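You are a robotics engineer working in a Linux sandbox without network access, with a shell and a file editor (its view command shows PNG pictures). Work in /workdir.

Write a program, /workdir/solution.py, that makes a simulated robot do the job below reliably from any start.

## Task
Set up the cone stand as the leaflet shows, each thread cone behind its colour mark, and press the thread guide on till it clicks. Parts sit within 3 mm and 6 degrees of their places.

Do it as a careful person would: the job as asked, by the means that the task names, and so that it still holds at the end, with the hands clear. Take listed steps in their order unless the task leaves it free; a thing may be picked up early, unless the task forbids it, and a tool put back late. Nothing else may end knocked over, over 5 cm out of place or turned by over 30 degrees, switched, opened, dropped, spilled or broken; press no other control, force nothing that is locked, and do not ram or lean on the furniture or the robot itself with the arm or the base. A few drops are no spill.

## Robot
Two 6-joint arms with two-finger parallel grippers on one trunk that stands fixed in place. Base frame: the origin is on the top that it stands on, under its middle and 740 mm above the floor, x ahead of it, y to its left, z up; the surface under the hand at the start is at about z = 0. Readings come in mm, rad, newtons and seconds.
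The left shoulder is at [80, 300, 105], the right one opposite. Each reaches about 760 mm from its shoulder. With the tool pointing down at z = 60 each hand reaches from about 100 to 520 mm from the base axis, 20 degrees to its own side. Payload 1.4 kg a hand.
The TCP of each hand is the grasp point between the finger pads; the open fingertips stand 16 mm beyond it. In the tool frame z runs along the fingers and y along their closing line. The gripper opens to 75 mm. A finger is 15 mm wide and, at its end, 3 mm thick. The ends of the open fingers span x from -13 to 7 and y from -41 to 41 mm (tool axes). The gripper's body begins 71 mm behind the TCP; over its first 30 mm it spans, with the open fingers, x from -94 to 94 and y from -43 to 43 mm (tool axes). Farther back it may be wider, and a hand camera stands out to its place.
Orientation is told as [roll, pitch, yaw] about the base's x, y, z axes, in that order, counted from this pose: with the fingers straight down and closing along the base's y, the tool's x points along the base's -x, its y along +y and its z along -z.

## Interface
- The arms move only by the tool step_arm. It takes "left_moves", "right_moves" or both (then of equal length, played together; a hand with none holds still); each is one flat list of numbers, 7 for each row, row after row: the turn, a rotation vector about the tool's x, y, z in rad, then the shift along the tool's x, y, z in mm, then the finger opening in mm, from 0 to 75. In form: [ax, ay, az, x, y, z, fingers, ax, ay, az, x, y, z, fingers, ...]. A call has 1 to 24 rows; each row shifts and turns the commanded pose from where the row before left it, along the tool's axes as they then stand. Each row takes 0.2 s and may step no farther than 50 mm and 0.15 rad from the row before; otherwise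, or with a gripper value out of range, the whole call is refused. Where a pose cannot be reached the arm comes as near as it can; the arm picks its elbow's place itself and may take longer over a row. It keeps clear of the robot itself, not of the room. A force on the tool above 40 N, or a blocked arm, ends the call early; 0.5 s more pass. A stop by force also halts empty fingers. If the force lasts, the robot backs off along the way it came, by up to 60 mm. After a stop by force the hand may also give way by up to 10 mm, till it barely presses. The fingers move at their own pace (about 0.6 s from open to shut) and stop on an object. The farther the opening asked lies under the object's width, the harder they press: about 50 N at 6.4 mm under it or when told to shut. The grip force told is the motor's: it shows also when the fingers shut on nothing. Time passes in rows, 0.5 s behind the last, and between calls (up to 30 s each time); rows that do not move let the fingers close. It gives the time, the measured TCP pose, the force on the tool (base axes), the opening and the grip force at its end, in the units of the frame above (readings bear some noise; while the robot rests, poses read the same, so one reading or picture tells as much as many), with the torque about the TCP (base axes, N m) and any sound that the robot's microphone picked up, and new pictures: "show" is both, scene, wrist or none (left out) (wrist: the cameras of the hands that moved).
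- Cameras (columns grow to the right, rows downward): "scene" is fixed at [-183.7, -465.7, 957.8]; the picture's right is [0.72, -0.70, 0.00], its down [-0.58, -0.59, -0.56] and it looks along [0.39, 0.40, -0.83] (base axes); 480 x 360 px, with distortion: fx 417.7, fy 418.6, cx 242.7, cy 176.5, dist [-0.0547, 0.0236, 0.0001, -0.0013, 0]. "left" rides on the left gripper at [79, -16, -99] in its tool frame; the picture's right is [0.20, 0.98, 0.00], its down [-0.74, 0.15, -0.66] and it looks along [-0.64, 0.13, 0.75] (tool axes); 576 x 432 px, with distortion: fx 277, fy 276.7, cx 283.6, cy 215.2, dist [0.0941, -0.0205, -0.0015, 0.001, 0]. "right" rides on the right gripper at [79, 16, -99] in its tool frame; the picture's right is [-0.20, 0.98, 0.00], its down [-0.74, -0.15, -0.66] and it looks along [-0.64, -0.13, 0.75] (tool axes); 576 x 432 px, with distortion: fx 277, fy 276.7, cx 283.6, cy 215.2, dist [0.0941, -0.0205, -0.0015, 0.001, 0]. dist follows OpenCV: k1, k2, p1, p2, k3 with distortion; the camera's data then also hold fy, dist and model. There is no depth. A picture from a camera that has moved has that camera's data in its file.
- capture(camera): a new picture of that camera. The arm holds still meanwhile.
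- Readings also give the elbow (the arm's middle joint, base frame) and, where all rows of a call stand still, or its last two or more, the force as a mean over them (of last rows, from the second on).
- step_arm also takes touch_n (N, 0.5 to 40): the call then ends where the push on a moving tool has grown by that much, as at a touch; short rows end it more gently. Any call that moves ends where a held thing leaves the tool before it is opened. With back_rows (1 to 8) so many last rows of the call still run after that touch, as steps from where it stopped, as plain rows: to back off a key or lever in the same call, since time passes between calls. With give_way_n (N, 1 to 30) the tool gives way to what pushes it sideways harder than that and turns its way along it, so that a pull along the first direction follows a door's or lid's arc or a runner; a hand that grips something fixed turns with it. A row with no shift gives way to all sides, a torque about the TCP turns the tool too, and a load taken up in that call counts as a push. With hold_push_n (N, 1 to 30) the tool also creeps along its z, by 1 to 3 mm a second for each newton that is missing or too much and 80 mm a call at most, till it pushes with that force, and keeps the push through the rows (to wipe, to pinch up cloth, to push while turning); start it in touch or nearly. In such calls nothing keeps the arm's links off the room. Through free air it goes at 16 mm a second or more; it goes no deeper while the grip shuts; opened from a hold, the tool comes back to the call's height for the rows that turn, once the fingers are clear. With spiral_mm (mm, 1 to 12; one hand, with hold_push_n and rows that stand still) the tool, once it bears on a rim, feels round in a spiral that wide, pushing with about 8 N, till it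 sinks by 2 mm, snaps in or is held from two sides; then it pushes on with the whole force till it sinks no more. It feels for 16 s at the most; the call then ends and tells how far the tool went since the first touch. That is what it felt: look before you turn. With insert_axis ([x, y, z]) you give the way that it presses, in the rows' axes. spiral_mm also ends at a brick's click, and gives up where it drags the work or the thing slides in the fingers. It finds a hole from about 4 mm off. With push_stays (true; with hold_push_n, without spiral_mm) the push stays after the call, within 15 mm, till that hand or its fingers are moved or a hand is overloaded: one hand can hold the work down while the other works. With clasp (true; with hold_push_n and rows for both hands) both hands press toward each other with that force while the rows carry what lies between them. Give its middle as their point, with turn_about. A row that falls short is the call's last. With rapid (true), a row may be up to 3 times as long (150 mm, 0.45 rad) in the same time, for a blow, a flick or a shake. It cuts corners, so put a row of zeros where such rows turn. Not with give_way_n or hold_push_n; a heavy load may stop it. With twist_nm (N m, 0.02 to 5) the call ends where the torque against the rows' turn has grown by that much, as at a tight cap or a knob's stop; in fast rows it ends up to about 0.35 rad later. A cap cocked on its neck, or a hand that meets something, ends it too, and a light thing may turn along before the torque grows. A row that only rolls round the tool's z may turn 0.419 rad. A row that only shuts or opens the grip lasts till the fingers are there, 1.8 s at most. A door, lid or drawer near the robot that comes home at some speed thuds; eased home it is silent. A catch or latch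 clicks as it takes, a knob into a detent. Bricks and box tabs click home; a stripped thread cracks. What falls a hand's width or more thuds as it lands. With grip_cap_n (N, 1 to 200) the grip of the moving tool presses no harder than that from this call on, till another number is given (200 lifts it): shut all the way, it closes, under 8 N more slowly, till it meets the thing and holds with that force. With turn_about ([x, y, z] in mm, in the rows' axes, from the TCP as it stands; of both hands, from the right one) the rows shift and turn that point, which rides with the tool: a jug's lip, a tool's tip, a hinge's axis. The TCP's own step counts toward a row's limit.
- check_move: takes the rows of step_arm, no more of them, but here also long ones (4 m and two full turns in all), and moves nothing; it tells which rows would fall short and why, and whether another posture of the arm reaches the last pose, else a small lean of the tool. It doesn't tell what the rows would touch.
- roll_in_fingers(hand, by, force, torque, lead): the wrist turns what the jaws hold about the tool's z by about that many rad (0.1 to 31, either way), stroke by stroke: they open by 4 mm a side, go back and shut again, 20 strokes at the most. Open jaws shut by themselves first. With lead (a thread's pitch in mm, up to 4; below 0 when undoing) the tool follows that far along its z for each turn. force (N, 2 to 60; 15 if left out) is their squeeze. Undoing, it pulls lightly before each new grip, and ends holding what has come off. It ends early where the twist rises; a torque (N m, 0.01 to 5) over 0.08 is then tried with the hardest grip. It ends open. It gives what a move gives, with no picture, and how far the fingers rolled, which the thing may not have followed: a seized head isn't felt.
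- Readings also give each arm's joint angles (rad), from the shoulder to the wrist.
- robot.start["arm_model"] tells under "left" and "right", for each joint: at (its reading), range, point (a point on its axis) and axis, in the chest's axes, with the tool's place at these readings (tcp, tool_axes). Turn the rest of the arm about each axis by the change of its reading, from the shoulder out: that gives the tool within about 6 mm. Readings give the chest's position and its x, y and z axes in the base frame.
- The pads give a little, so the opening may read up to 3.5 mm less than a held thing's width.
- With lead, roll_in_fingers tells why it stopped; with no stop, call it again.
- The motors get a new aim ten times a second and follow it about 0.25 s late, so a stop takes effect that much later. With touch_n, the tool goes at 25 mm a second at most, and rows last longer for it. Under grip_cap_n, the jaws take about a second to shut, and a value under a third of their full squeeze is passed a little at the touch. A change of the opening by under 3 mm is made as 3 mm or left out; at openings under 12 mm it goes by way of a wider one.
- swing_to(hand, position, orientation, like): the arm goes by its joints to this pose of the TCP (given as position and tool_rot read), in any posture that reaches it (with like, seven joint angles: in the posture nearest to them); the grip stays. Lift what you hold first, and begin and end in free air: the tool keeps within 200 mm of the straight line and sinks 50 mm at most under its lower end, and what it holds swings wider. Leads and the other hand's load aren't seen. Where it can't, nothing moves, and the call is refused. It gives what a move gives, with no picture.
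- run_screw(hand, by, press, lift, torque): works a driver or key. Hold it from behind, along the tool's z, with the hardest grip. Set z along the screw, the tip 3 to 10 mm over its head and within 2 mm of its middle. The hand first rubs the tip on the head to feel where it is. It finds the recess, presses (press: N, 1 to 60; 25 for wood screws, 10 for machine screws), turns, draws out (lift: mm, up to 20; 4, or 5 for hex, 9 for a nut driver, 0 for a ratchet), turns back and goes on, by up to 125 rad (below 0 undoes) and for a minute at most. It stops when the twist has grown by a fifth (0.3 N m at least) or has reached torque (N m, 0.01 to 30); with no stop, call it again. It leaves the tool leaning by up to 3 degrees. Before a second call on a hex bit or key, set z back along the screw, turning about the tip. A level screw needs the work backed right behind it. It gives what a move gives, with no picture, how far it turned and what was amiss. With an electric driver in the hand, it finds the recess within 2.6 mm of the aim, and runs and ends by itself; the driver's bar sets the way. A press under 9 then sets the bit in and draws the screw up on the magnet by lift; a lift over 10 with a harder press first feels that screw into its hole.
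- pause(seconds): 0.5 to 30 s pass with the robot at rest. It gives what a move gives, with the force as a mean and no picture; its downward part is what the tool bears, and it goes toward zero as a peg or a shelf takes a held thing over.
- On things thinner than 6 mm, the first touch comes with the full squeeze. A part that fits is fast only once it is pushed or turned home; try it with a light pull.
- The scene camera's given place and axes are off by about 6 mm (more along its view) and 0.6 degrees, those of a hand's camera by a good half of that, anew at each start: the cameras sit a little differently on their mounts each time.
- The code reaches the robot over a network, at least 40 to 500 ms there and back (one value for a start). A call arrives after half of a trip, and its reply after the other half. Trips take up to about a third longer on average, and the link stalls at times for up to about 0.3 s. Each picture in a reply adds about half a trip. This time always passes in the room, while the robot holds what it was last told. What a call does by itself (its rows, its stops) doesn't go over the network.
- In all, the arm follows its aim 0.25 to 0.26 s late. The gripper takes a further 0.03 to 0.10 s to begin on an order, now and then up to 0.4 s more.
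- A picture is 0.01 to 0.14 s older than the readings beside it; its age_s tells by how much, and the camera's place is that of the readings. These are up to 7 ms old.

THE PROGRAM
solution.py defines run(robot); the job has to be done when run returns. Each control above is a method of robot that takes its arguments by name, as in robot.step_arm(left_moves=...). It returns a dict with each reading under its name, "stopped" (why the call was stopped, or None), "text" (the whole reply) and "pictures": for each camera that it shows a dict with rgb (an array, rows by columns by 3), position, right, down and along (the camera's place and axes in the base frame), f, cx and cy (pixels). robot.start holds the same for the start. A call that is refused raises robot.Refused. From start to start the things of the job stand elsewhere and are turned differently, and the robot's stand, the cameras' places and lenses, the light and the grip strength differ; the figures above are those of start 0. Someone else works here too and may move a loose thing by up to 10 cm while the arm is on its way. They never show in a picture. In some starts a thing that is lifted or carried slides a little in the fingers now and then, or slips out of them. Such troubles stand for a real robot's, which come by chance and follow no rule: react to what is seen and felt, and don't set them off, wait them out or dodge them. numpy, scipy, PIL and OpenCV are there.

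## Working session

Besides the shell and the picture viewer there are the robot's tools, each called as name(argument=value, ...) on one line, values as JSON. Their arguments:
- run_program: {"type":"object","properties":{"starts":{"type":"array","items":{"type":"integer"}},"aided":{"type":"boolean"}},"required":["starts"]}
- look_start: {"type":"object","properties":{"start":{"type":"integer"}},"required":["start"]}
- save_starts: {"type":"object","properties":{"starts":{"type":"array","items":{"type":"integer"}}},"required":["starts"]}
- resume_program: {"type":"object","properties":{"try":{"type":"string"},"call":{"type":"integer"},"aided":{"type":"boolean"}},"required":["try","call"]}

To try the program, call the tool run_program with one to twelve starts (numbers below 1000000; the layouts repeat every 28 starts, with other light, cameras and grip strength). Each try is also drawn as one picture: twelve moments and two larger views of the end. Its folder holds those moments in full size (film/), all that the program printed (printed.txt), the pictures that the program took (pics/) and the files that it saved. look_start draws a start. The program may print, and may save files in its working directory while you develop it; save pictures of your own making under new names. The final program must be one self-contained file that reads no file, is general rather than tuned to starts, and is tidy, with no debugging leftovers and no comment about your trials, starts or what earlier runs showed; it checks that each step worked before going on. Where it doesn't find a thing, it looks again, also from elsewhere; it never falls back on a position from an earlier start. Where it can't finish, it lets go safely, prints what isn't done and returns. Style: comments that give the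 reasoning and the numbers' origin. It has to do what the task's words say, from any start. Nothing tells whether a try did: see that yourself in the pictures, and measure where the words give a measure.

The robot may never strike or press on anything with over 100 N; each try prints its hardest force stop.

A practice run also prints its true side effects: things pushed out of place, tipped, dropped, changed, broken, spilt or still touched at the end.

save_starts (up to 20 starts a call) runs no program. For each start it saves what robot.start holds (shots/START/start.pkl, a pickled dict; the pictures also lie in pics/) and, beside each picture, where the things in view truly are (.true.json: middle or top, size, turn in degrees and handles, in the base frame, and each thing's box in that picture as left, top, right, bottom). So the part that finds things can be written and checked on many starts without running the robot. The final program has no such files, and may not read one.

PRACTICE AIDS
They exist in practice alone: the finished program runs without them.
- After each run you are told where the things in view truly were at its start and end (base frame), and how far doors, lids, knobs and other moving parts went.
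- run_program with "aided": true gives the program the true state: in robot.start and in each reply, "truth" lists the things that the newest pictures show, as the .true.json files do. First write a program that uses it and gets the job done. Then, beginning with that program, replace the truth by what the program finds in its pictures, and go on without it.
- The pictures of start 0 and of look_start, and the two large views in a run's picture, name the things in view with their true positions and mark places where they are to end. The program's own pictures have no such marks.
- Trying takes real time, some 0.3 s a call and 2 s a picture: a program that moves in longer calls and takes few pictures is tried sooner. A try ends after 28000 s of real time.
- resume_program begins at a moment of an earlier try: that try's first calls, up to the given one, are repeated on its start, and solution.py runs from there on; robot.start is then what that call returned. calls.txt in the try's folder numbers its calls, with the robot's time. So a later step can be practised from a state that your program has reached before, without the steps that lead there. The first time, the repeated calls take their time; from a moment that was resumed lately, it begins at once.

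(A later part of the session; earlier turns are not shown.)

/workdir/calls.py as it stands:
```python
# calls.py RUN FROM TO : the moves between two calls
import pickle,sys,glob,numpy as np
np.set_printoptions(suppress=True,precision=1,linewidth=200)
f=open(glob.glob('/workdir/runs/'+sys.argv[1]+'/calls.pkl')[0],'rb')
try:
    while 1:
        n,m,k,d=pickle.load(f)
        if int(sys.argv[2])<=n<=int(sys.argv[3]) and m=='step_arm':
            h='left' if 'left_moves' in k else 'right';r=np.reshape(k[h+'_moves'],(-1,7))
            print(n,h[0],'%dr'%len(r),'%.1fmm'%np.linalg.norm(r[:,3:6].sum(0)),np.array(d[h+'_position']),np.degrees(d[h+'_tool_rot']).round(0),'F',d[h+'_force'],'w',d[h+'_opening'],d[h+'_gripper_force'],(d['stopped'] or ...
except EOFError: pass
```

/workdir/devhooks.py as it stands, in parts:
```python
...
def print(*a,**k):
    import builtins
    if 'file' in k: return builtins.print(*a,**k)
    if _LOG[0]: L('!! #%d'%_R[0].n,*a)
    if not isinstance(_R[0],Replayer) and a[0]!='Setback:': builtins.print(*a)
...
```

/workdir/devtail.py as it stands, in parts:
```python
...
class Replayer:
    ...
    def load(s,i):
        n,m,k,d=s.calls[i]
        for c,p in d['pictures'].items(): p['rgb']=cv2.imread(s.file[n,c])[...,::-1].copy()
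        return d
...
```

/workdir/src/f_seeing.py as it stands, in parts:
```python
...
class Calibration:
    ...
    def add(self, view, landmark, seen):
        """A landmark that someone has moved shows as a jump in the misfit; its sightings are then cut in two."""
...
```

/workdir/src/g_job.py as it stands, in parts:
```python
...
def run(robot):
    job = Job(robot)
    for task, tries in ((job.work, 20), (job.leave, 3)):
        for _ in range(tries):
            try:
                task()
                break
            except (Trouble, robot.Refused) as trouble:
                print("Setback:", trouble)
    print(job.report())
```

```bash
cd /workdir; for r in runs/031_*; do echo "--- $r"; grep '^!!\|^real\|limit\|GONE\|NOT\|Error\|NO ROUTE\|DRILL\|DROP\|GIVEN' $r/dev.log | cut -c1-130 | uniq -c | sed 's/^ *1 //; s/Setback: //' | grep -v ' drill$'; done
```

```text
--- runs/031_start198
DRILL 6 {'drop': ['cone', 'mast']}
DROP cone at [ 281. -215.  195.]
DROP mast at [348. -64. 303.]
!! #348 the thread guide is not where it was
!! #398 Done.
real 1329 s cpu 111 s calls 398
--- runs/031_start199
DRILL 1 {'drop': ['cone', 'guide'], 'spindles': [1, 2]}
!! #142 the right arm stopped in row 16 (right hand): the held thing left the tool; the commanded pose is now the measure
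DROP cone at [314. -96. 167.]
  GONE thread guide [400. -71.   8.] thread guide [406.4 -75.3   6.4] y83.4 l13.9 s0.27 n77
DROP guide at [407. -19. 185.]
  NO ROUTE ['blue thread cone', 'yellow thread cone', 'felt pad']
!! #493 no thread guide is to be seen that can be brought to its place
  NO ROUTE ['blue thread cone', 'yellow thread cone', 'felt pad']
GIVEN UP thread guide
limit reached
real 1519 s cpu 110 s calls 508
--- runs/031_start201
DRILL 10 {'drop': ['cone', 'mast']}
DROP cone at [ 271. -237.  162.]
DROP mast at [380.  38. 177.]
!! #325 Done.
real 1190 s cpu 106 s calls 325
--- runs/031_start202
DRILL 8 {'drop': ['holder', 'mast']}
DROP holder at [ 282. -247.  169.]
DROP mast at [356.  48. 177.]
!! #441 Done.
real 1347 s cpu 137 s calls 441
--- runs/031_start203
DRILL 3 {'drop': ['pad', 'cone', 'guide']}
DROP pad at [289. -77. 128.]
DROP cone at [ 294. -187.  177.]
!! #223 the left arm stopped in row 5 (left hand): the held thing left the tool; the commanded pose is now the measured o
!! #250 the fingers met something before the green thread cone
DROP guide at [ 390. -188.  129.]
!! #432 Done.
real 1367 s cpu 101 s calls 432
--- runs/031_start205
DRILL 9 {'drop': ['pad', 'cone', 'guide']}
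DROP pad at [273.  39. 120.]
  GONE base [ 271. -130.    0.] base [ 274.9 -137.9    0.1] y-91.8 l0.1 s0.08 n58
DROP cone at [ 426. -264.  142.]
DROP guide at [ 404. -131.  313.]
!! #395 the fingers met something before the thread guide
!! #481 Done.
real 1524 s cpu 120 s calls 481
--- runs/031_start206
DRILL 2 {'drop': ['holder', 'mast']}
DROP holder at [348.  31. 278.]
  NO ROUTE ['cone holder']
!! #147 no cone holder is to be seen that can be brought to its place
DROP mast at [351. -87. 163.]
!! #258 the mast is not where it was
!! #264 the right arm stopped in row 1 (left hand): the held thing left the tool; the commanded pose is now the measured 
  NO ROUTE ['mast']
  NO ROUTE ['yellow thread cone', 'blue thread cone', 'red thread cone']
!! #283 no mast is to be seen that can be brought to its place
  GONE mast [ 245. -236.   -2.] mast [ 244.6 -243.6    0.3] y173.9 l90.8 s0.36 n155
  NO ROUTE ['mast']
  NO ROUTE ['yellow thread cone', 'blue thread cone', 'red thread cone']
GIVEN UP mast
limit reached
real 1203 s cpu 149 s calls 299
--- runs/031_start207
DRILL 7 {'drop': ['cone', 'guide'], 'spindles': [1, 2]}
DROP cone at [ 285. -166.  174.]
  NOT ENTERED
  NO ROUTE ['yellow thread cone', 'blue thread cone', 'felt pad']
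!! #399 no green thread cone is to be seen that can be brought to its place
  GONE guide rest [ 380. -161.   -2.] guide rest [ 387.7 -161.3   -1.9] y96.2 l0.1 s0.25 n27
  GONE thread guide [ 337. -137.   15.] thread guide [ 337.1 -138.5   22.9] y87.7 l88.2 s0.20 n49
DROP guide at [ 256. -114.  344.]
!! #624 Done.
real 1970 s cpu 123 s calls 624
--- runs/031_start209
DRILL 11 {'drop': ['mast', 'guide']}
DROP mast at [330. -18. 258.]
  GONE felt pad [298. 209.  12.] felt pad [298.4 209.3  11.8] y-89.2 l0.5 s0.00 n0
  NO ROUTE ['yellow thread cone', 'blue thread cone', 'red thread cone']
!! #213 no mast is to be seen that can be brought to its place
  NO ROUTE ['yellow thread cone', 'blue thread cone', 'red thread cone']
GIVEN UP mast
limit reached
real 979 s cpu 113 s calls 220
--- runs/031_start210
DRILL 4 {'drop': ['cone', 'mast']}
DROP cone at [ 355. -377.  273.]
DROP mast at [411.  72. 192.]
!! #353 the thread guide did not click
!! #401 the thread guide did not click
!! #447 the thread guide did not click
!! #497 the thread guide did not click
!! #546 the thread guide did not click
!! #596 the thread guide did not click
!! #643 the thread guide did not click
!! #690 the thread guide did not click
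!! #737 the thread guide did not click
!! #778 the right arm stopped in row 3 (right hand): the arm was blocked (hand on something outside); the commanded pose 
!! #825 the left arm stopped in row 3 (left hand): the arm was blocked (hand on something outside); the commanded pose is
limit reached
real 2363 s cpu 134 s calls 825
--- runs/031_start212
DRILL 0 {'drop': ['cone', 'mast']}
DROP cone at [ 291. -156.  174.]
!! #255 the mast is not where it was
  GONE felt pad [230. 100.  11.] felt pad [221.1 102.5  10.4] y-91.6 l26.7 s0.19 n6
DROP mast at [ 273. -150.  266.]
!! #418 Done.
real 1423 s cpu 125 s calls 418
--- runs/031_start213
DRILL 5 {'drop': ['mast', 'guide']}
DROP mast at [359.  -9. 171.]
!! #248 the fingers did not shut on the mast
  GONE mast [301.  44.  16.] mast [306.1  55.2   7.8] y166.2 l89.6 s0.26 n78
!! #314 no clear way for the right hand
!! #317 no clear way for the right hand
      2   NOT ENTERED
DROP guide at [ 292. -105.  246.]
!! #483 Done.
real 1796 s cpu 264 s calls 483
```

```bash
cd /workdir && cat lg.sh; echo; W=190 ./lg.sh 031_start212 225 300
```

```text
#!/bin/bash
# lg.sh RUN FROM TO : log lines between two call numbers
awk -v a=$2 -v b=${3:-99999} '{if(match($0,/#[0-9]+/)) n=substr($0,RSTART+1,RLENGTH-1)+0} n>=a&&n<=b' runs/$1*/dev.log | grep -v '^    \|^  File' | sed 's/  */ /g;s/\[ /[/g;s/; the commanded pose.*//' | cut -c1-${W:-170}

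 grip #225 44.5 32.5
 see #227 v1 cone d[-1.1 0.2 0.8] 0.4deg s0.73 n82 at [345.9 7.9 33.6] 
 watcher True 1.1s
 see #233 v2 base d[0.1 -0.1 0.6] 0.2deg s0.97 n359 | cone d[0.2 0.1 -0. ] 0.5deg s0.71 n112 rel [-53.7 2. 112.9] [-0.3 -1. ] 
 appr #236 short 0.0 miss [-0.3 -0.2 1.3] [0.2 0. -0.3] F [-0.1, -0.6, 1.0]
 see #238 v2 base d[1.7 0.6 -0.1] 0.2deg s0.96 n348 | cone d[0.1 0.1 0.1] 0.2deg s0.72 n115 rel [-52.8 -1.3 98.7] [-0.1 0. ] 
 appr #240 short 0.0 miss [-0.2 -0.5 0.8] [-0.1 -0.4 -0.1] F [0.1, -0.5, -0.5]
 sink #241 19.5 of 17.8 F [2.7, -6.6, 2.0]
 see #243 v2 base d[0.2 -0.2 -0.8] 0.3deg s0.96 n359 | cone d[-0.3 -0.2 0. ] 0.4deg s0.73 n118 rel [-53.2 0.9 68.7] [-0.1 0.4] 
 sink #244 48.3 of 51.7 F [-0.3, -1.1, 2.0]
 see #248 v2 base d[-2. -0.7 -0.1] 0.2deg s0.95 n385 | cone d[-0.4 -1.3 0.1] 0.2deg s0.85 n138 rel [-53.4 1.4 20.2] [0. 0.2] 
== #248 721s mast [379. 95. 7.] -> [0. 0. 12.] left cost 0.9 tilt 40 0.3s
 see #255 v1 mast d[-8.7 -0.5 -0. ] 0.3deg s0.36 n30 at [370.6 94.8 7.3] FAIL
!! #255 Setback: the mast is not where it was
 GONE felt pad [230. 100. 11.] felt pad [221.1 102.5 10.4] y-91.6 l26.7 s0.19 n6
stock #274 6 views 1s missing []
== #274 805s mast [360. 105. 6.] -> [0. 0. 12.] right cost 1.9 tilt 50 0.2s
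 see #278 v1 mast d[0.2 -0.6 0.6] 0.5deg s0.86 n88 at [359.7 104. 7. ] 
 appr #282 short 0.0 miss [-0.4 -0.3 -1.1] [-0. 0.2 -0.3] F [-1.6, -3.7, -1.9]
 grip #283 13.4 33.0
 grip #284 13.4 32.6
DROP mast at [273. -150. 266.]
!! #290 Setback: drill
```

```bash
cd /workdir && export OMP_NUM_THREADS=1; W=190 ./lg.sh 031_start212 150 226;  grep -n 'stock\|truth' -A1 runs/031_start212/dev.log | grep -o '^[0-9]*.stock.*\|pad tray \[[^;]*\|felt pad \[[^;]*\| pad \[[^;]*' | tr '\n' ';' | cut -c1-1500; python3 calls.py 031_start212 186 226
```

```text
 grip #150 44.4 32.2
 grip #151 44.4 32.5
 see #153 v1 cone d[1.3 -0. 0.6] 0.5deg s0.61 n68 at [240.3 -561.8 35.4] 
DROP cone at [291. -156. 174.]
 #156 r 3r [286.1 -153. 203.2] F [1.3, 0.5, 0.6] w 60.4 0.1 heard: thud
!! #158 Setback: drill
stock #184 6 views 4s missing []
== #184 567s green thread cone [415. 28. 30.] -> [-54. 0. 20.] right cost 20.7 tilt 39 RELAY [166. -336. 58.] 5.1s
 see #188 v1 cone d[1. -1.6 -2.5] 2.5deg s0.95 n102 at [415.5 26.5 27.1] 
 appr #197 short 0.0 miss [-1.2 -0.7 -3.2] [-0.7 0.2 0.3] F [-2.1, -0.4, 0.9]
 grip #198 47.4 32.6
 grip #199 47.4 32.6
 see #201 v1 cone d[-1. -1.1 2.1] 0.4deg s0.80 n88 at [411.6 22. 58.7] 
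 appr #206 short 0.0 miss [0.5 0.1 0.3] [0.1 -0. 0. ] F [-0.3, 0.9, -0.7]
 sink #208 4.1 of 18.3 F [-2.5, -3.0, 8.8]
 set down #211 [350. 1. 59.]
 see #212 v1 cone d[-4.5 1.8 -3.5] 1.5deg s0.90 n110 at [348.5 2.8 3.1] 
== #212 634s green thread cone [348. 3. 3.] -> [-54. 0. 20.] left cost 0.0 tilt 26 0.1s
 see #219 v1 cone d[0.6 1.6 -4.3] 1.2deg s0.74 n75 at [349.1 4.4 -1.2] 
 appr #223 short 0.0 miss [-0.5 0.4 -0.5] [-0. 0.2 0. ] F [-0.2, 0.0, -0.1]
 grip #224 44.5 32.9
 grip #225 44.5 32.5
3:stock #61 17 views 12s missing [];pad tray [305 173   3] l0; pad [231 249  16] l0; pad [229 172  15] l0; pad [230  97  16] l0; pad [305 249  16] l0; pad [223 251  19] l0; pad [223 175  19] l0; pad [223  99  19] l0; pad [299 251  19] l0;felt pad [229. 172.  11.] -> [-54.   0.  12.] right cost 1.1 tilt 24  0.1s;44:stock #184 6 views 4s missing [];pad tray [304 172   3] l0; pad [231 249  16] l0; pad [230 100  15] l1; pad [305 249  16] l0; pad [223 251  19] l0; pad [ 251 -119   16] l0; pad [223  99  19] l0; pad [299 251  19] l0;76:stock #274 6 views 1s missing [];pad tray [293 189   2] l0; pad [231 249  16] l0; pad [301 252  13] l12; pad [207 120  15] l0 s1.00; pad [220 275  19] l0; pad [ 251 -119   16] l0; pad [205 124  19] l0; pad [296 267  19] l0;86:stock #314 6 views 27s missing [];pad tray [293 188   2] l0; pad [231 249  16] l0; pad [301 252  13] l12; pad [209 125  12] l1 s1.00; pad [220 275  19] l0; pad [ 251 -119   16] l0; pad [205 124  19] l0; pad [296 267  19] l0;
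186 r 24r 218.7mm [397.1 -60.6  85.5] [-17. -32. 114.] F [-3.4, -0.4, -0.5] w 60.7 0.0  
187 r 4r 24.4mm [418.2 -58.5  73.6] [-18. -37. 113.] F [-0.9, -0.2, -0.9] w 60.7 0.1  
189 r 10r 29.1mm [422.7 -39.1  55. ] [-18. -36. 111.] F [-1.5, -0.8, 0.6] w 60.7 0.1  
190 r 5r 15.9mm [423.8 -31.5  41.5] [-17. -35. 111.] F [-0.1, -0.6, 0.7] w 60.7 0.0  
191 r 3r 8.0mm [424.1 -27.6  37.3] [-17. -35. 111.] F [-3.8, -1.9, 1.6] w 60.5 0.0  
192 r 2r 5.2mm [426.3 -23.5  36.1] [-18. -35. 111.] F [-3.3, -2.3, -0.3] w 60.5 0.0  
193 r 2r 4.6mm [425.5 -22.9  34.3] [-18. -35. 111.] F [-2.5, -2.1, 1.4] w 60.5 0.2  
194 r 2r 3.0mm [424.8 -22.8  32.8] [-18. -35. 111.] F [-1.3, 0.4, 2.2] w 60.5 0.0  
195 r 1r 1.8mm [423.4 -25.2  29.8] [-17. -35. 111.] F [-0.6, 0.2, 0.9] w 60.7 0.1  
196 r 2r 2.5mm [423.4 -24.6  29. ] [-16. -35. 110.] F [0.4, 0.5, 2.0] w 60.5 0.0  
197 r 2r 3.1mm [423.5 -25.   28.6] [-16. -35. 110.] F [-2.1, -0.4, 0.9] w 60.5 0.2  
198 r 3r 0.0mm [424.1 -25.7  26.5] [-17. -35. 111.] F [-0.2, 1.9, 0.6] w 47.4 32.6  
199 r 3r 0.0mm [424.2 -25.8  26.5] [-17. -35. 111.] F [0.1, 0.7, 0.7] w 47.4 32.6  
200 r 9r 40.9mm [421.4 -28.   58.6] [-15. -35. 109.] F [-0.8, -1.2, -1.7] w 47.4 32.6  
202 r 24r 133.7mm [358.2 -12.6 111.1] [-15.  46. 132.] F [-0.9, -0.5, -0.1] w 47.4 32.7  
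203 r 4r 25.9mm [348.8   3.4  93.6] [ -5.  58. 145.] F [-0.6, -3.0, 0.1] w 47.4 33.3  
204 r 7r 16.8mm [348.1   2.5  78. ] [ -2.  58. 148.] F [0.0, 0.5, -1.4] w 47.4 32.9  
205 r 3r 9.0mm [347.9   2.7  69.6] [ -2.  58. 148.] F [0.4, -0.4, -0.1] w 47.4 32.7  
206 r 2r 4.8mm [348.6   2.6  64.4] [ -2.  58. 148.] F [-0.3, 0.9, -0.7] w 47.4 32.7  
207 r 5r 18.4mm [348.2   3.2  58.9] [ -3.  58. 148.] F [-1.0, -4.1, 4.5] w 47.4 32.5  
208 r 4r 12.9mm [349.3   3.7  60.2] [ -3.  60. 148.] F [-2.5, -3.0, 8.8] w 47.4 33.1  
209 r 1r 3.5mm [349.4   3.6  60.6] [ -3.  60. 148.] F [-2.4, -1.7, 7.3] w 47.4 32.4  
210 r 3r 0.0mm [348.7   3.5  62.4] [ -3.  61. 149.] F [-2.5, -2.2, 8.6] w 60.2 0.1  
211 r 7r 55.2mm [309.5  21.   68.3] [ -1.  59. 150.] F [1.6, -2.0, -0.9] w 60.5 0.1  
213 l 3r 0.0mm [180.2 437.8 221.1] [  1. -30.  51.] F [0.4, 0.5, 0.5] w 58.0 0.1  
214 r 24r 421.6mm [ 372.6 -278.5  288.7] [-47.  -3.  56.] F [-1.5, 0.1, -1.9] w 60.5 0.0  
215 r 24r 233.5mm [ 225.2 -439.7  240.2] [-13. -27. -26.] F [-0.1, 1.0, -1.4] w 60.5 0.1  
216 r 10r 44.4mm [ 185.8 -442.   219.9] [  1. -32. -50.] F [2.1, 0.7, 2.7] w 60.5 0.1  
217 l 24r 274.6mm [313.5 248.2 261.9] [ -5. -43.  -5.] F [-0.5, 0.9, -2.7] w 58.0 0.1  
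218 l 18r 245.1mm [328.   29.9 134.2] [ -2. -24. -42.] F [-1.9, 0.7, -1.3] w 58.0 0.1  
220 l 11r 32.0mm [338.1  19.3 106.2] [ -2. -23. -42.] F [0.3, 0.7, 0.3] w 58.0 0.2  
221 l 5r 16.3mm [344.   14.1  92.9] [ -1. -23. -42.] F [-0.7, 0.6, 0.6] w 58.0 0.1  
222 l 3r 8.8mm [345.9  13.5  84.5] [ -2. -23. -42.] F [-1.1, 0.2, 0.2] w 58.0 0.0  
223 l 2r 4.4mm [347.   12.2  79.8] [ -2. -23. -42.] F [-0.2, 0.0, -0.1] w 58.0 0.0  
224 l 3r 0.0mm [347.7  12.4  79.4] [ -2. -23. -42.] F [-0.1, -0.1, 0.3] w 44.5 32.9  
225 l 3r 0.0mm [347.7  12.4  79.4] [ -2. -23. -42.] F [1.5, -1.2, 0.2] w 44.5 32.5  
226 l 9r 41.6mm [345.6  14.5 113.4] [ -1. -22. -42.] F [-0.3, 0.2, -1.6] w 44.5 32.6  
```

```bash
cd /workdir && export OMP_NUM_THREADS=1; cat > /tmp/tr.py <<'EOF'
import pickle,sys,glob
f=open(glob.glob('/workdir/runs/%s*/calls.pkl'%sys.argv[1])[0],'rb');a,b=int(sys.argv[2]),int(sys.argv[3]);last={}
try:
    while 1:
        n,m,k,d=pickle.load(f)
        for x in d.get('truth') or []:
            if any(w in x['name'] for w in sys.argv[4:]):
                c=[round(v) for v in x.get('centre',[0])];key=(x['name'],tuple(c),x.get('tilt'))
                if a<=n<=b and key not in last: print(n,x['name'],c,x.get('tilt'),x.get('turn'),x.get('yaw'))
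                last[key]=1
except EOFError: pass
EOF
python3 /tmp/tr.py 031_start212 150 280 pad mast holder
```

```text
210 flat mast [377, 102, 106] 0 None -90.0
210 felt pad [225, 254, 19] 0 None -90.0
210 cone holder [389, 284, 29] 0 None -98.0
210 felt pad [225, 102, 19] 0 None -90.0
210 cone holder [398, 174, 29] 0 None 175.0
210 felt pad [301, 254, 19] 0 None -90.0
210 cone holder [386, 51, 25] 17 None 69.0
210 pad and holder board [301, 178, 17] 0 None -90.0
211 flat mast [353, 108, 106] 1 None -96.0
211 felt pad [220, 275, 19] 0 None -96.0
211 cone holder [387, 287, 29] 0 None -104.0
211 felt pad [204, 125, 21] 7 None -116.0
211 cone holder [384, 177, 29] 0 None 169.0
211 felt pad [296, 267, 19] 0 None -96.0
211 cone holder [374, 50, 25] 14 None 89.0
211 pad and holder board [288, 192, 17] 0 None -96.0
212 flat mast [356, 108, 106] 0 None -96.0
213 flat mast [355, 108, 106] 0 None -96.0
214 felt pad [205, 124, 19] 0 None -114.0
244 cone holder [252, -119, 41] 0 None -41.0
```

```bash
cd /workdir && export OMP_NUM_THREADS=1; echo 198; W=170 ./lg.sh 031_start198 338 366; python3 /tmp/tr.py 031_start198 10 370 guide; echo 199;  W=170 ./lg.sh 031_start199 128 160; echo 207; python3 /tmp/tr.py 031_start207 10 570 pad | head -30; echo 210; python3 /tmp/tr.py 031_start210 10 370 pad mast | tail -n +8
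```

```text
198
 see #338 v2 base d[-0.1 -0.6 -0.5] 0.1deg s0.92 n313 | guide d[-0.2 0.5 -0.4] 3.2deg s0.71 n94 rel [0.1 -0.5 192.6] [1.4 2.2] 
 sink #339 1.1 of 5.6 F [-0.4, 0.9, 3.6]
 see #343 v2 base d[-0.3 0.9 0.9] 0.1deg s0.91 n286 | guide d[-0.9 0.8 2.1] 1.1deg s0.81 n152 rel [0.3 -0.2 191.2] [0.3 1.2] 
 see #348 v1 guide d[-2. -2.2 2.9] 3.7deg s0.50 n93 at [285.2 -179.3 193.6] FAIL
!! #348 Setback: the thread guide is not where it was
227 thread guide [426, -129, 22] 0 None -94.0
234 guide rest [426, -129, 14] 0 None -94.0
323 thread guide [424, -130, 49] 1 None -93.0
323 guide rest [423, -131, 14] 0 None -93.0
325 thread guide [294, -177, 246] 2 None -88.0
327 thread guide [294, -177, 247] 2 None -87.0
330 thread guide [294, -176, 241] 1 None -88.0
331 thread guide [296, -176, 234] 1 None -88.0
334 thread guide [295, -175, 227] 1 None -88.0
335 thread guide [296, -175, 225] 1 None -88.0
336 thread guide [295, -176, 206] 1 None -88.0
339 thread guide [297, -175, 205] 1 None -88.0
340 thread guide [295, -176, 205] 0 None -88.0
199
 appr #130 short 0.0 miss [0.2 0.1 1.2] [-0. -0.2 0.1] F [-1.4, -0.6, 1.2]
 see #132 v2 base d[-0.4 0.3 0. ] 0.1deg s0.95 n460 | pad d[-0.1 -0.1 0.1] 0.0deg s0.81 n69 rel [-54. 0.9 98.4] [0.1 -0.2] 
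 appr #138 short 0.0 miss [0.1 0.3 -0.3] [-0.1 0. -0. ] F [0.5, 0.0, 0.1]
 sink #139 14.3 of 16.7 F [1.2, 1.3, 1.8]
 see #141 v2 base d[-0.4 0.7 0.3] 0.2deg s0.95 n465 | pad d[-0.7 -0.7 0.6] 0.5deg s0.74 n63 rel [-53.5 -0.7 72.6] [-0.6 0.6] 
 #142 r 16r [284.1 -55.5 36.7] F [0.5, 1.4, 2.0] w 49.0 0.4 {'touch_n': 10.0} stopped in row 16 (right hand): the held thing left the tool
!! #142 Setback: the right arm stopped in row 16 (right hand): the held thing left the tool
 see #146 v1 pad d[-0.9 -1. -0.2] 1.1deg s0.89 n63 at [267.4 -70.5 105.7] 
 watcher True 0.5s
 see #153 v2 base d[0.1 -0.9 0.4] 0.3deg s0.97 n370 | pad d[0.1 0.3 -0.3] 0.2deg s0.92 n63 rel [-55.4 1.1 109.8] [-0. -0.8] 
 appr #155 short 0.0 miss [0.6 -0.1 1.4] [0.1 -0.3 -0. ] F [0.0, 0.9, 0.7]
 see #157 v2 base d[-0.4 0.3 -0.5] 0.1deg s0.97 n365 | pad d[-0.1 -0. 0. ] 0.1deg s0.86 n62 rel [-54.6 1.3 98.4] [0.2 -0.3] 
 appr #159 short 0.0 miss [0.3 -0.1 0.6] [-0.1 -0.1 -0. ] F [-0.6, -0.4, 0.0]
 sink #160 16.8 of 17.6 F [-0.4, -0.4, 0.7]
207
71 felt pad [203, 247, 19] 0 None -86.0
71 felt pad [213, 95, 19] 0 None -86.0
71 pad and holder board [284, 176, 17] 0 None -86.0
73 felt pad [203, 247, 47] 0 None -86.0
75 felt pad [329, -2, 172] 2 None -86.0
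76 felt pad [255, -216, 122] 1 None -86.0
77 felt pad [246, -224, 113] 1 None -86.0
78 felt pad [246, -224, 113] 2 None -86.0
83 felt pad [246, -224, 106] 1 None -86.0
84 felt pad [247, -223, 102] 1 None -86.0
87 felt pad [247, -224, 94] 1 None -87.0
88 felt pad [247, -224, 91] 1 None -86.0
89 felt pad [246, -223, 76] 1 None -86.0
92 felt pad [246, -223, 17] 1 None -86.0
94 felt pad [246, -223, 16] 0 None -87.0
110 felt pad [207, 172, 19] 1 None -86.0
110 felt pad [213, 96, 19] 0 None -86.0
110 felt pad [279, 252, 19] 0 None -86.0
112 felt pad [207, 170, 41] 1 None -86.0
114 felt pad [256, -48, 119] 0 None -98.0
115 felt pad [240, -116, 115] 1 None -102.0
120 felt pad [240, -116, 108] 2 None -102.0
121 felt pad [241, -116, 102] 2 None -102.0
124 felt pad [241, -116, 94] 2 None -102.0
125 felt pad [242, -117, 89] 1 None -102.0
126 felt pad [241, -115, 76] 2 None -102.0
129 felt pad [240, -115, 19] 1 None -102.0
130 felt pad [240, -115, 19] 2 None -102.0
131 felt pad [240, -115, 16] 0 None -102.0
145 pad and holder board [283, 176, 17] 0 None -86.0
210
83 felt pad [297, -94, 94] 1 None -114.0
84 felt pad [297, -94, 90] 1 None -114.0
86 felt pad [298, -94, 92] 1 None -114.0
87 felt pad [298, -94, 75] 1 None -114.0
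90 felt pad [298, -94, 19] 1 None -114.0
92 felt pad [298, -94, 16] 0 None -114.0
223 flat mast [417, 111, 106] 0 None -85.0
225 flat mast [416, 111, 138] 0 None -85.0
226 flat mast [415, 77, 192] 10 None -84.0
227 flat mast [378, 69, 12] 94 None -110.0
227 felt pad [265, 98, 22] 12 None -83.0
259 flat mast [381, 75, 12] 90 None -109.0
259 felt pad [265, 99, 19] 2 None -80.0
261 flat mast [380, 68, 34] 91 None -109.0
261 felt pad [262, 98, 27] 34 None -92.0
262 flat mast [336, -84, 199] 129 None 153.0
262 felt pad [261, 99, 28] 35 None -91.0
263 flat mast [300, -146, 160] 175 None 99.0
265 flat mast [300, -147, 160] 175 None 99.0
269 flat mast [306, -148, 163] 179 None 97.0
272 flat mast [304, -148, 155] 180 None 97.0
273 flat mast [302, -149, 150] 180 None 97.0
274 flat mast [303, -148, 148] 180 None 97.0
281 flat mast [303, -148, 142] 180 None 97.0
282 flat mast [303, -147, 139] 180 None 98.0
283 flat mast [304, -147, 125] 180 None 97.0
286 flat mast [304, -147, 110] 179 None 97.0
287 flat mast [304, -148, 110] 180 None 97.0
319 flat mast [305, -148, 110] 179 None 96.0
323 flat mast [303, -148, 110] 180 None 96.0
339 flat mast [306, -147, 110] 178 None 96.0
340 flat mast [306, -146, 110] 178 None 96.0
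```

```bash
cd /workdir && export OMP_NUM_THREADS=1; cat /tmp/why.py; ls runs/031_start199/snap | sort -n | tail -3;  grep 'stock' -A1 runs/031_start199/dev.log | tail -2 | cut -c1-700; echo; W=170 ./lg.sh 031_start206 225 300; echo;  grep 'stock' -A2 runs/031_start209/dev.log | tail -3 | cut -c1-800; ls runs/031_start209/snap runs/031_start206/snap | sort -n | tr '\n' ' '
```

```text
import sys
A=sys.argv[1:];sys.argv=['x']
exec(open('mc.py').read());chains()
for a in A:
    r,n,name=a.split(':');job=fakejob(glob.glob('runs/%s*/snap/%s.pkl'%(r,n))[0]);sc=job.scene
    t=[t for t in sc.things if name in t.kind.name and t.seat is None][0];seat=sc.stand.place@pose((0,0,12) if name=='mast' else (54,0,20))
    for flip in range(1+(name=='mast')):
        if flip: t.place=t.place@about(X,np.pi,196*UP)
        h=Holds(sc,t,np.array([t.place,seat]));r=np.isfinite(h.cost[0]).sum((1,2));h.check(0,0);h.check(0,1);t0=time.time();leg=sc.route(t,seat)
        L(a,where(t.place).round(),apply(t.place,100*UP).round(),'roll %.0f'%(np.arcsin(t.place[2,0])/DEG),'reach',r,'clear',np.isfinite(h.cost[0]).sum((1,2)),leg and chain(),'%.1fs'%(time.time()-t0))
439.pkl
493.pkl
508.pkl
stock #508 3 views 0s missing []
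    pad tray [327 222   3] l0; blue cone [ 325 -398   59] l0; yellow cone [ 419 -420   59] l0; base [ 274 -120    8] l0; pad [254 299  15] l0; pad [331 298  17] l0; holder [427 185  29] l3 s0.93; holder [432 326  29] l2 s0.84; cone tray [ 361 -454    3] l0 s0.98; guide rest [402 -95   3] l0 s0.96; leaflet [539 -38  52] l0 s0.92; guide [479   9  14] l179 s0.98

 see #228 v2 base d[0. 0.2 -0.2] 0.2deg s0.91 n341 | cone d[-1. 0.1 -0.7] 0.4deg s0.87 n150 rel [-54.3 1. 19.4] [0. 0.2] 
== #228 629s mast [414. 105. 7.] -> [0. 0. 12.] left cost 1.0 tilt 40 0.3s
 see #234 v1 mast d[1.4 -2.4 1.1] 1.4deg s0.72 n73 at [415.4 102.3 8.5] 
 appr #238 short 0.0 miss [-0.6 -0.1 0.2] [0.1 -0.1 0.3] F [-0.4, 0.3, 0.0]
 grip #239 7.0 49.8
 grip #240 7.0 49.5
DROP mast at [351. -87. 163.]
!! #245 Setback: drill
 watcher True 0.2s
 see #252 v2 base d[-1.8 1.4 0.9] 0.2deg s0.89 n379 | mast d[7. 1. -1.8] 1.4deg s0.88 n98 rel [-2. -16.7 63.7] [0.7 2.6] 
 see #255 v2 base d[-1. -0.2 0.2] 0.0deg s0.88 n372 | mast d[3.9 -0.6 0.1] 1.6deg s0.83 n95 rel [-2.2 -16.3 63.7] [0.6 3.3] 
 see #258 v2 base d[0.1 0.7 0.5] 0.0deg s0.84 n372 | mast d[1.1 -9.1 -4.2] 4.1deg s0.45 n57 rel [-9.6 -3.6 58.2] [3.9 0.7] FAIL SLIPFIT
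!! #258 Setback: the mast is not where it was
 #264 r 24r [197.4 -451.2 231.1] F [1.5, -0.1, -0.3] w 58.6 0.2 stopped in row 1 (left hand): the held thing left the tool
!! #264 Setback: the right arm stopped in row 1 (left hand): the held thing left the tool
stock #283 6 views 22s missing []
 NO ROUTE ['mast']
 NO ROUTE ['yellow thread cone', 'blue thread cone', 'red thread cone']
!! #283 Setback: no mast is to be seen that can be brought to its place
 GONE mast [245. -236. -2.] mast [244.6 -243.6 0.3] y173.9 l90.8 s0.36 n155
stock #299 3 views 26s missing []
 NO ROUTE ['mast']
 NO ROUTE ['yellow thread cone', 'blue thread cone', 'red thread cone']
GIVEN UP mast
limit reached
real 1203 s cpu 149 s calls 299

stock #220 2 views 1s missing []
    pad tray [300 134   3] l0; yellow cone [ 316 -475   60] l0; blue cone [ 222 -454   60] l2; red cone [ 297 -569   60] l1; base [ 225 -202    8] l0; pad [222 133  14] l3; pad [223  55  15] l3; holder [423 134  25] l19 s0.83; holder [375 213  24] l1 s0.89; holder [424  66  25] l19 s0.79; guide [ 376 -172   24] l5 s0.93; cone tray [ 260 -514    3] l0 s1.00; guide rest [ 376 -172    3] l0 s1.00; leaflet [ 484 -222   52] l0 s0.93; pad [328 119  22] l25 s0.80; mast [321 112   5] l91 s0.88
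    truth: cone stand base [ 230 -203   42] l0; flat mast [318  86  15] l90; pad [ 233 -149   16] l0; holder [422  69  26] l20; yellow cone [ 327 -473   61] l0; pad [219 131  19] l0; holder [ 233 -149   41] l0; green cone [ 235 -149   73] l0; pad [222  55  19] l0; holder [368 212  29] l0; red cone [ 311 -568   61] l0; pad [325 119  23] l157; holder [419 136  26] l21; blue cone [ 233 -457   61] l0; guide [ 380 -169   22] l0; guide rest [ 380 -169   14] l0
 runs/031_start206/snap: runs/031_start209/snap: 63.pkl 64.pkl 101.pkl 103.pkl 139.pkl 147.pkl 163.pkl 173.pkl 194.pkl 213.pkl 220.pkl 228.pkl 247.pkl 260.pkl 283.pkl 299.pkl 
```

```bash
cd /workdir && export OMP_NUM_THREADS=1; python3 - <<'EOF'
import pickle,glob
seen=set()
for f in glob.glob('/workdir/runs/031_start21*/calls.pkl'):
    h=open(f,'rb')
    try:
        while 1:
            n,m,k,d=pickle.load(h)
            s=d.get('stopped')
            if s:
                import re
                t=re.sub(r'[\d.]+','#',s)
                if t not in seen: seen.add(t);print(s)
    except EOFError: pass
EOF
W=170 ./lg.sh 031_start210 325 360;W=220 ./lg.sh 031_start210 765 830
```

```text
stopped in row 2 (left hand): the force on the tool changed by as much as was asked; the commanded pose now lies on the row's line, as far along as the tool got
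stopped in row 3 (right hand): the force on the tool changed by as much as was asked; the commanded pose now lies on the row's line, as far along as the tool got
stopped in row 3 (right hand): the arm was blocked (hand on something outside); the commanded pose is now the measured one
stopped in row 3 (left hand): the arm was blocked (hand on something outside); the commanded pose is now the measured one
stopped in row 1 (right hand): the held thing left the tool; the commanded pose is now the measured one
 see #326 v2 base d[-0.3 1.4 1. ] 0.5deg s0.93 n211 | guide d[-1.9 2.2 0.5] 1.1deg s0.81 n130 rel [-0.3 -0.1 189.5] [0.7 0.5] 
 see #332 v1 guide d[-0.6 -0.9 2.1] 2.0deg s0.56 n105 at [296.4 -153.5 193.7] 
 appr #338 short 0.0 miss [-0. -0.4 -0.8] [-0.1 0.2 0. ] F [0.4, 1.0, 0.7]
 sink #340 8.1 of 16.0 F [-1.1, -0.2, 5.1]
 press #352 
!! #353 Setback: the thread guide did not click
 appr #769 short 0.0 miss [-0.8 0.1 -0.2] [-0.3 0.1 0.1] F [0.5, -0.6, 1.8]
 sink #771 6.9 of 16.0 F [0.2, 0.2, 3.9]
 #778 r 3r [308.5 -143.5 248.7] F [-0.2, -0.4, 1.8] w 0.0 0.1 stopped in row 3 (right hand): the arm was blocked (hand on something outside)
!! #778 Setback: the right arm stopped in row 3 (right hand): the arm was blocked (hand on something outside)
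stock #802 6 views 1s missing []
 see #809 v1 guide d[-0.4 -0.1 0.8] 0.8deg s0.60 n37 at [296.7 -152.3 190.9] 
 appr #816 short 0.0 miss [-0.4 0.8 -0.3] [0. 0.2 0. ] F [-0.2, 1.2, -0.5]
 sink #817 0.9 of 16.0 F [-0.4, 0.2, -0.4]
 #825 l 3r [302.7 -137.5 237.8] F [-0.8, 0.9, 0.2] w 0.0 0.0 stopped in row 3 (left hand): the arm was blocked (hand on something outside)
!! #825 Setback: the left arm stopped in row 3 (left hand): the arm was blocked (hand on something outside)
limit reached
real 2363 s cpu 134 s calls 825
```

```bash
cd /workdir && export OMP_NUM_THREADS=1; echo 207; W=150 ./lg.sh 031_start207 285 440; echo 203; W=150 ./lg.sh 031_start203 200 262; echo 213;  W=150 ./lg.sh 031_start213 236 372
```

```text
207
stock #308 26 views 3s missing ['green thread cone']
stock #352 41 views 4s missing ['green thread cone']
== #352 996s red thread cone [352. -534. 7.] -> [54. 0. 20.] right cost 0.0 tilt 18 0.1s
 see #356 v1 cone d[-0.4 -0.2 0.2] 0.1deg s0.99 n101 at [351.9 -534.5 7.3] 
 appr #360 short 0.0 miss [-0.8 -0.7 0. ] [-0.3 0. 0.1] F [0.1, 0.2, 1.5]
 grip #361 44.5 34.9
 grip #362 44.5 35.3
 see #364 v1 cone d[0.2 -0. 0.8] 0.4deg s0.71 n80 at [348.3 -531.6 34.4] 
 watcher True 0.3s
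 see #371 v2 base d[-0.5 0.2 0. ] 0.4deg s0.77 n199 | cone d[0.4 0.1 -1.1] 0.4deg s0.75 n131 rel [56.8 0.3 106. ] [-0.4 -0.3] 
 appr #373 short 0.0 miss [-0.3 -0.3 -0.2] [-0.1 0.2 -0.1] F [0.8, 0.1, 0.2]
 see #375 v2 base d[0.5 -0.3 -0.2] 0.2deg s0.79 n213 | cone d[0.2 -0.1 -0.4] 0.2deg s0.74 n129 rel [53.8 -0.7 96.2] [-0.3 0. ] 
 appr #377 short 0.0 miss [0.3 -0.1 0.2] [-0.2 -0.3 -0. ] F [0.4, 0.0, 1.0]
 sink #378 14.4 of 17.2 F [0.7, -0.6, 0.8]
 see #380 v2 base d[-0.9 0.8 0.2] 0.2deg s0.79 n214 | cone d[-0.2 0.1 0.4] 0.2deg s0.74 n127 rel [56.4 5.8 72.8] [-0.4 -1.5] 
 NOT ENTERED
 see #383 v2 base d[1. -1.1 -0.1] 0.2deg s0.81 n208 | cone d[0.3 -0. -0.5] 0.2deg s0.73 n128 rel [54.1 0.9 104.2] [0.3 -0.3] 
 appr #385 short 0.0 miss [-0.1 -0.3 -0.4] [-0.2 0.2 -0.1] F [0.6, 0.8, -0.4]
 watcher True 0.2s
 see #389 v3 base d[-0. 0.2 -0.1] 0.2deg s0.86 n426 | cone d[0.1 -0.1 -0.1] 0.1deg s0.78 n180 rel [54.6 0.2 96.3] [0. 0.5] 
 appr #391 short 0.0 miss [-0.1 -0.4 -0.6] [0.2 0.1 -0.1] F [0.6, -0.3, -0.7]
 sink #392 14.6 of 16.4 F [0.2, 0.1, 0.8]
 see #394 v2 base d[-0.5 0.6 0. ] 0.2deg s0.89 n329 | cone d[-0.4 0.2 0.7] 0.5deg s0.73 n120 rel [54.1 0.2 72.1] [0. 0.3] 
 sink #395 53.4 of 55.1 F [-0.1, 0.7, 3.9]
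 see #399 v2 base d[0.4 -0.3 -0.1] 0.1deg s0.90 n369 | cone d[-0.6 -1.4 -0.2] 0.2deg s0.94 n177 rel [55. -1. 19.9] [0. -0.1] 
 NO ROUTE ['yellow thread cone', 'blue thread cone', 'felt pad']
!! #399 Setback: no green thread cone is to be seen that can be brought to its place
 GONE guide rest [380. -161. -2.] guide rest [387.7 -161.3 -1.9] y96.2 l0.1 s0.25 n27
 GONE thread guide [337. -137. 15.] thread guide [337.1 -138.5 22.9] y87.7 l88.2 s0.20 n49
stock #414 3 views 5s missing []
== #414 1132s green thread cone [366. -159. 26.] -> [-54. 0. 20.] left cost 16.0 tilt 37 RELAY [436. 336. 58.] 5.5s
 see #421 v1 cone d[-4.1 0.5 -0.2] 0.0deg s0.85 n84 at [362.3 -158.5 25.7] 
 appr #425 short 0.0 miss [-0.8 0.2 0.5] [-0.1 0.1 0.1] F [-2.4, 5.4, -0.8]
 grip #426 47.3 35.0
 grip #427 47.3 34.7
 see #429 v1 cone d[1.7 0.3 0.1] 0.5deg s0.81 n90 at [361.5 -154.2 53.5] 
 appr #434 short 0.0 miss [-0.1 0.4 -0.3] [0.2 0.1 0.2] F [-0.2, 0.6, 0.6]
 sink #436 9.1 of 17.7 F [-1.3, 0.0, 4.5]
 set down #439 [436. 336. 60.]
 see #440 v1 cone d[-2.5 1.7 0.8] 3.2deg s0.99 n114 at [442. 328.1 2.2] 
== #440 1205s green thread cone [442. 328. 2.] -> [-54. 0. 20.] left cost 0.0 tilt 25 0.1s
203
stock #201 4 views 2s missing []
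== #201 571s green thread cone [346. -215. 28.] -> [-54. 0. 20.] left cost 9.4 tilt 45 RELAY [286. 336. 58.] 4.1s
 see #208 v1 cone d[-1.5 -0.1 -0.2] 0.1deg s0.90 n98 at [344.1 -215. 28.2] 
 appr #218 short 0.0 miss [0.5 -0.8 1.6] [-0.6 -0.1 0.4] F [4.2, -4.2, 2.4]
 grip #219 47.9 32.2
 grip #220 47.9 32.7
 see #222 v1 cone d[1.7 0.9 -0.8] 0.8deg s0.97 n116 at [339.2 -206.2 43.6] 
 #223 l 24r [477.3 -113.6 146.8] F [1.5, -0.8, -0.4] w 28.7 0.1 stopped in row 5 (left hand): the held thing left the tool
!! #223 Setback: the left arm stopped in row 5 (left hand): the held thing left the tool
stock #243 5 views 2s missing []
== #243 687s green thread cone [470. -249. 28.] -> [-54. 0. 20.] right cost 28.2 tilt 25 1.3s
 see #246 v1 cone d[-0.8 -1. 1.4] 0.9deg s0.79 n78 at [469.5 -250.4 29.2] 
 appr #250 short 9.1 miss [2.1 2.7 9.4] [1.3 -0.3 0.4] F [1.3, 1.1, 6.2]
!! #250 Setback: the fingers met something before the green thread cone
stock #262 4 views 1s missing []
== #262 736s green thread cone [471. -251. 28.] -> [-54. 0. 20.] right cost 22.9 tilt 25 1.2s
213
 see #242 v1 mast d[0.2 -2.6 -0.1] 0.6deg s0.78 n94 at [301.4 43.5 15.9] 
 appr #246 short 0.0 miss [0.6 -1.1 0.2] [-0.1 -0.2 -0.1] F [-1.1, 1.6, -0.3]
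 grip #247 17.9 31.6
 grip #248 17.9 30.9
!! #248 Setback: the fingers did not shut on the mast
 GONE mast [301. 44. 16.] mast [306.1 55.2 7.8] y166.2 l89.6 s0.26 n78
stock #271 6 views 45s missing []
== #271 791s mast [275. 57. 13.] -> [0. 0. 12.] left cost 11.2 tilt 30 RELAY [170. -242. 18.] 2.1s
 see #278 v1 mast d[-4.2 1.2 1.2] 1.6deg s0.76 n68 at [270.6 57.9 13.8] 
 appr #282 short 0.0 miss [0.2 -0.7 -0.9] [-0. 0.2 -0.4] F [-0.3, 1.6, -0.4]
 sink #283 5.5 of 8.0 F [-0.2, 0.7, 0.8]
 grip #284 13.5 33.1
 grip #285 13.5 33.2
 appr #292 short 0.0 miss [-0.1 0.8 -3.2] [0.2 0.2 -0.1] F [1.4, -2.2, -0.3]
 sink #294 6.5 of 14.8 F [0.5, -2.1, 5.0]
 set down #297 [170. -243. 17.]
 see #298 v1 mast d[1.1 0.7 -0.2] 0.2deg s0.78 n79 at [170.6 -231.9 4.2] 
== #298 882s mast [171. -232. 4.] -> [0. 0. 12.] right cost 4.1 tilt 29 0.7s
 see #305 v1 mast d[-5.6 -1.1 0.9] 1.4deg s0.91 n152 at [165.1 -232.9 5.1] 
 appr #309 short 0.0 miss [-0. -1.1 0.1] [0.3 -0.2 -0.2] F [-0.8, 0.3, 0.7]
 sink #311 2.4 of 8.0 F [-2.1, -3.4, 10.3]
 grip #312 13.5 34.2
 grip #313 13.5 33.7
 way right none 1.0s
!! #314 Setback: no clear way for the right hand
 way right none 0.9s
!! #317 Setback: no clear way for the right hand
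 watcher True 0.1s
 see #326 v2 base d[-0.9 0.3 -0.4] 0.3deg s0.98 n371 | mast d[-1.4 -0.7 0.5] 0.7deg s0.72 n104 rel [0.9 -3.6 67.8] [-0.1 0.7] 
 appr #328 short 0.0 miss [-0.6 0.2 0.9] [-0.3 0.3 -0. ] F [0.3, 1.2, 2.3]
 watcher True 0.1s
 see #332 v3 base d[0.6 -0.2 -0.2] 0.1deg s0.94 n559 | mast d[-4.6 0.4 -0.6] 1.9deg s0.54 n93 rel [-0.5 -6.1 52.4] [0.3 2.1] SLIPFIT
 appr #335 short 0.0 miss [-0.2 -0.6 -1.3] [0.1 -0.1 -0.2] F [-0.7, -0.3, -0.6]
 sink #336 14.4 of 15.7 F [0.9, 0.3, -0.6]
 see #338 v2 base d[1. -0.9 -0.4] 0.1deg s0.83 n208 | mast d[-7.5 0.7 -0.6] 2.3deg s0.76 n64 rel [-1.5 -8.1 27.1] [0.1 2.2] 
 NOT ENTERED
 see #341 v2 base d[-0.6 -0.1 -0. ] 0.1deg s0.87 n196 | mast d[0.6 0.1 -1.3] 0.3deg s0.76 n63 rel [-1.3 -6.2 61.8] [0.4 2.4] 
 appr #344 short 0.0 miss [-0.4 0.5 -0.5] [-0.2 -0.1 -0.1] F [0.2, 0.4, 0.3]
 watcher True 0.1s
 see #348 v3 base d[-0.4 0.1 0.4] 0.1deg s0.86 n435 | mast d[-6.5 0.5 -0.3] 2.7deg s0.53 n90 rel [-0.9 -6.7 51.9] [0.2 2.4] SLIPFIT
 appr #350 short 0.0 miss [-0.2 0.5 -0.6] [-0.2 -0.4 -0.1] F [0.7, 0.9, -0.1]
 sink #351 16.1 of 16.4 F [0.1, -1.1, 0.1]
 see #353 v2 base d[0.1 0.2 -0.3] 0.2deg s0.84 n269 | mast d[15.2 -1.5 1.9] 5.9deg s0.71 n101 rel [2.1 15.2 28.5] [-1.3 -6.4] SLIPFIT
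 NOT ENTERED
 see #356 v2 base d[0.5 -0.4 2.7] 0.1deg s0.85 n246 | mast d[-3. -0.3 -1. ] 1.3deg s0.64 n90 rel [1.1 11. 58.5] [-1.1 -5.2] 
 see #359 v2 base d[-0.4 0.9 -1.2] 0.2deg s0.90 n244 | mast d[6.4 -0.1 0.1] 2.2deg s0.67 n94 rel [2.9 6.8 65.9] [0.1 -2.5] 
 see #362 v2 base d[-0.4 -0.8 -0.9] 0.1deg s0.91 n251 | mast d[-2.2 0.3 0.7] 0.4deg s0.64 n90 rel [-0.8 -1. 65.7] [-0.1 0.5] 
 appr #364 short 0.0 miss [0.5 0.4 0.6] [-0. -0. 0.3] F [1.5, -1.4, -1.8]
 watcher True 0.1s
 see #368 v3 base d[0.3 0.6 -0.2] 0.2deg s0.88 n475 | mast d[-1.4 0.2 2.2] 0.7deg s0.55 n116 rel [0.3 -1.5 56.1] [-0. 0.7] SLIPFIT
 appr #370 short 0.0 miss [-0.4 0.1 0.2] [0. 0.1 -0.1] F [-0.4, 0.7, -0.4]
 sink #371 16.5 of 17.2 F [1.1, -0.1, -0.3]
```

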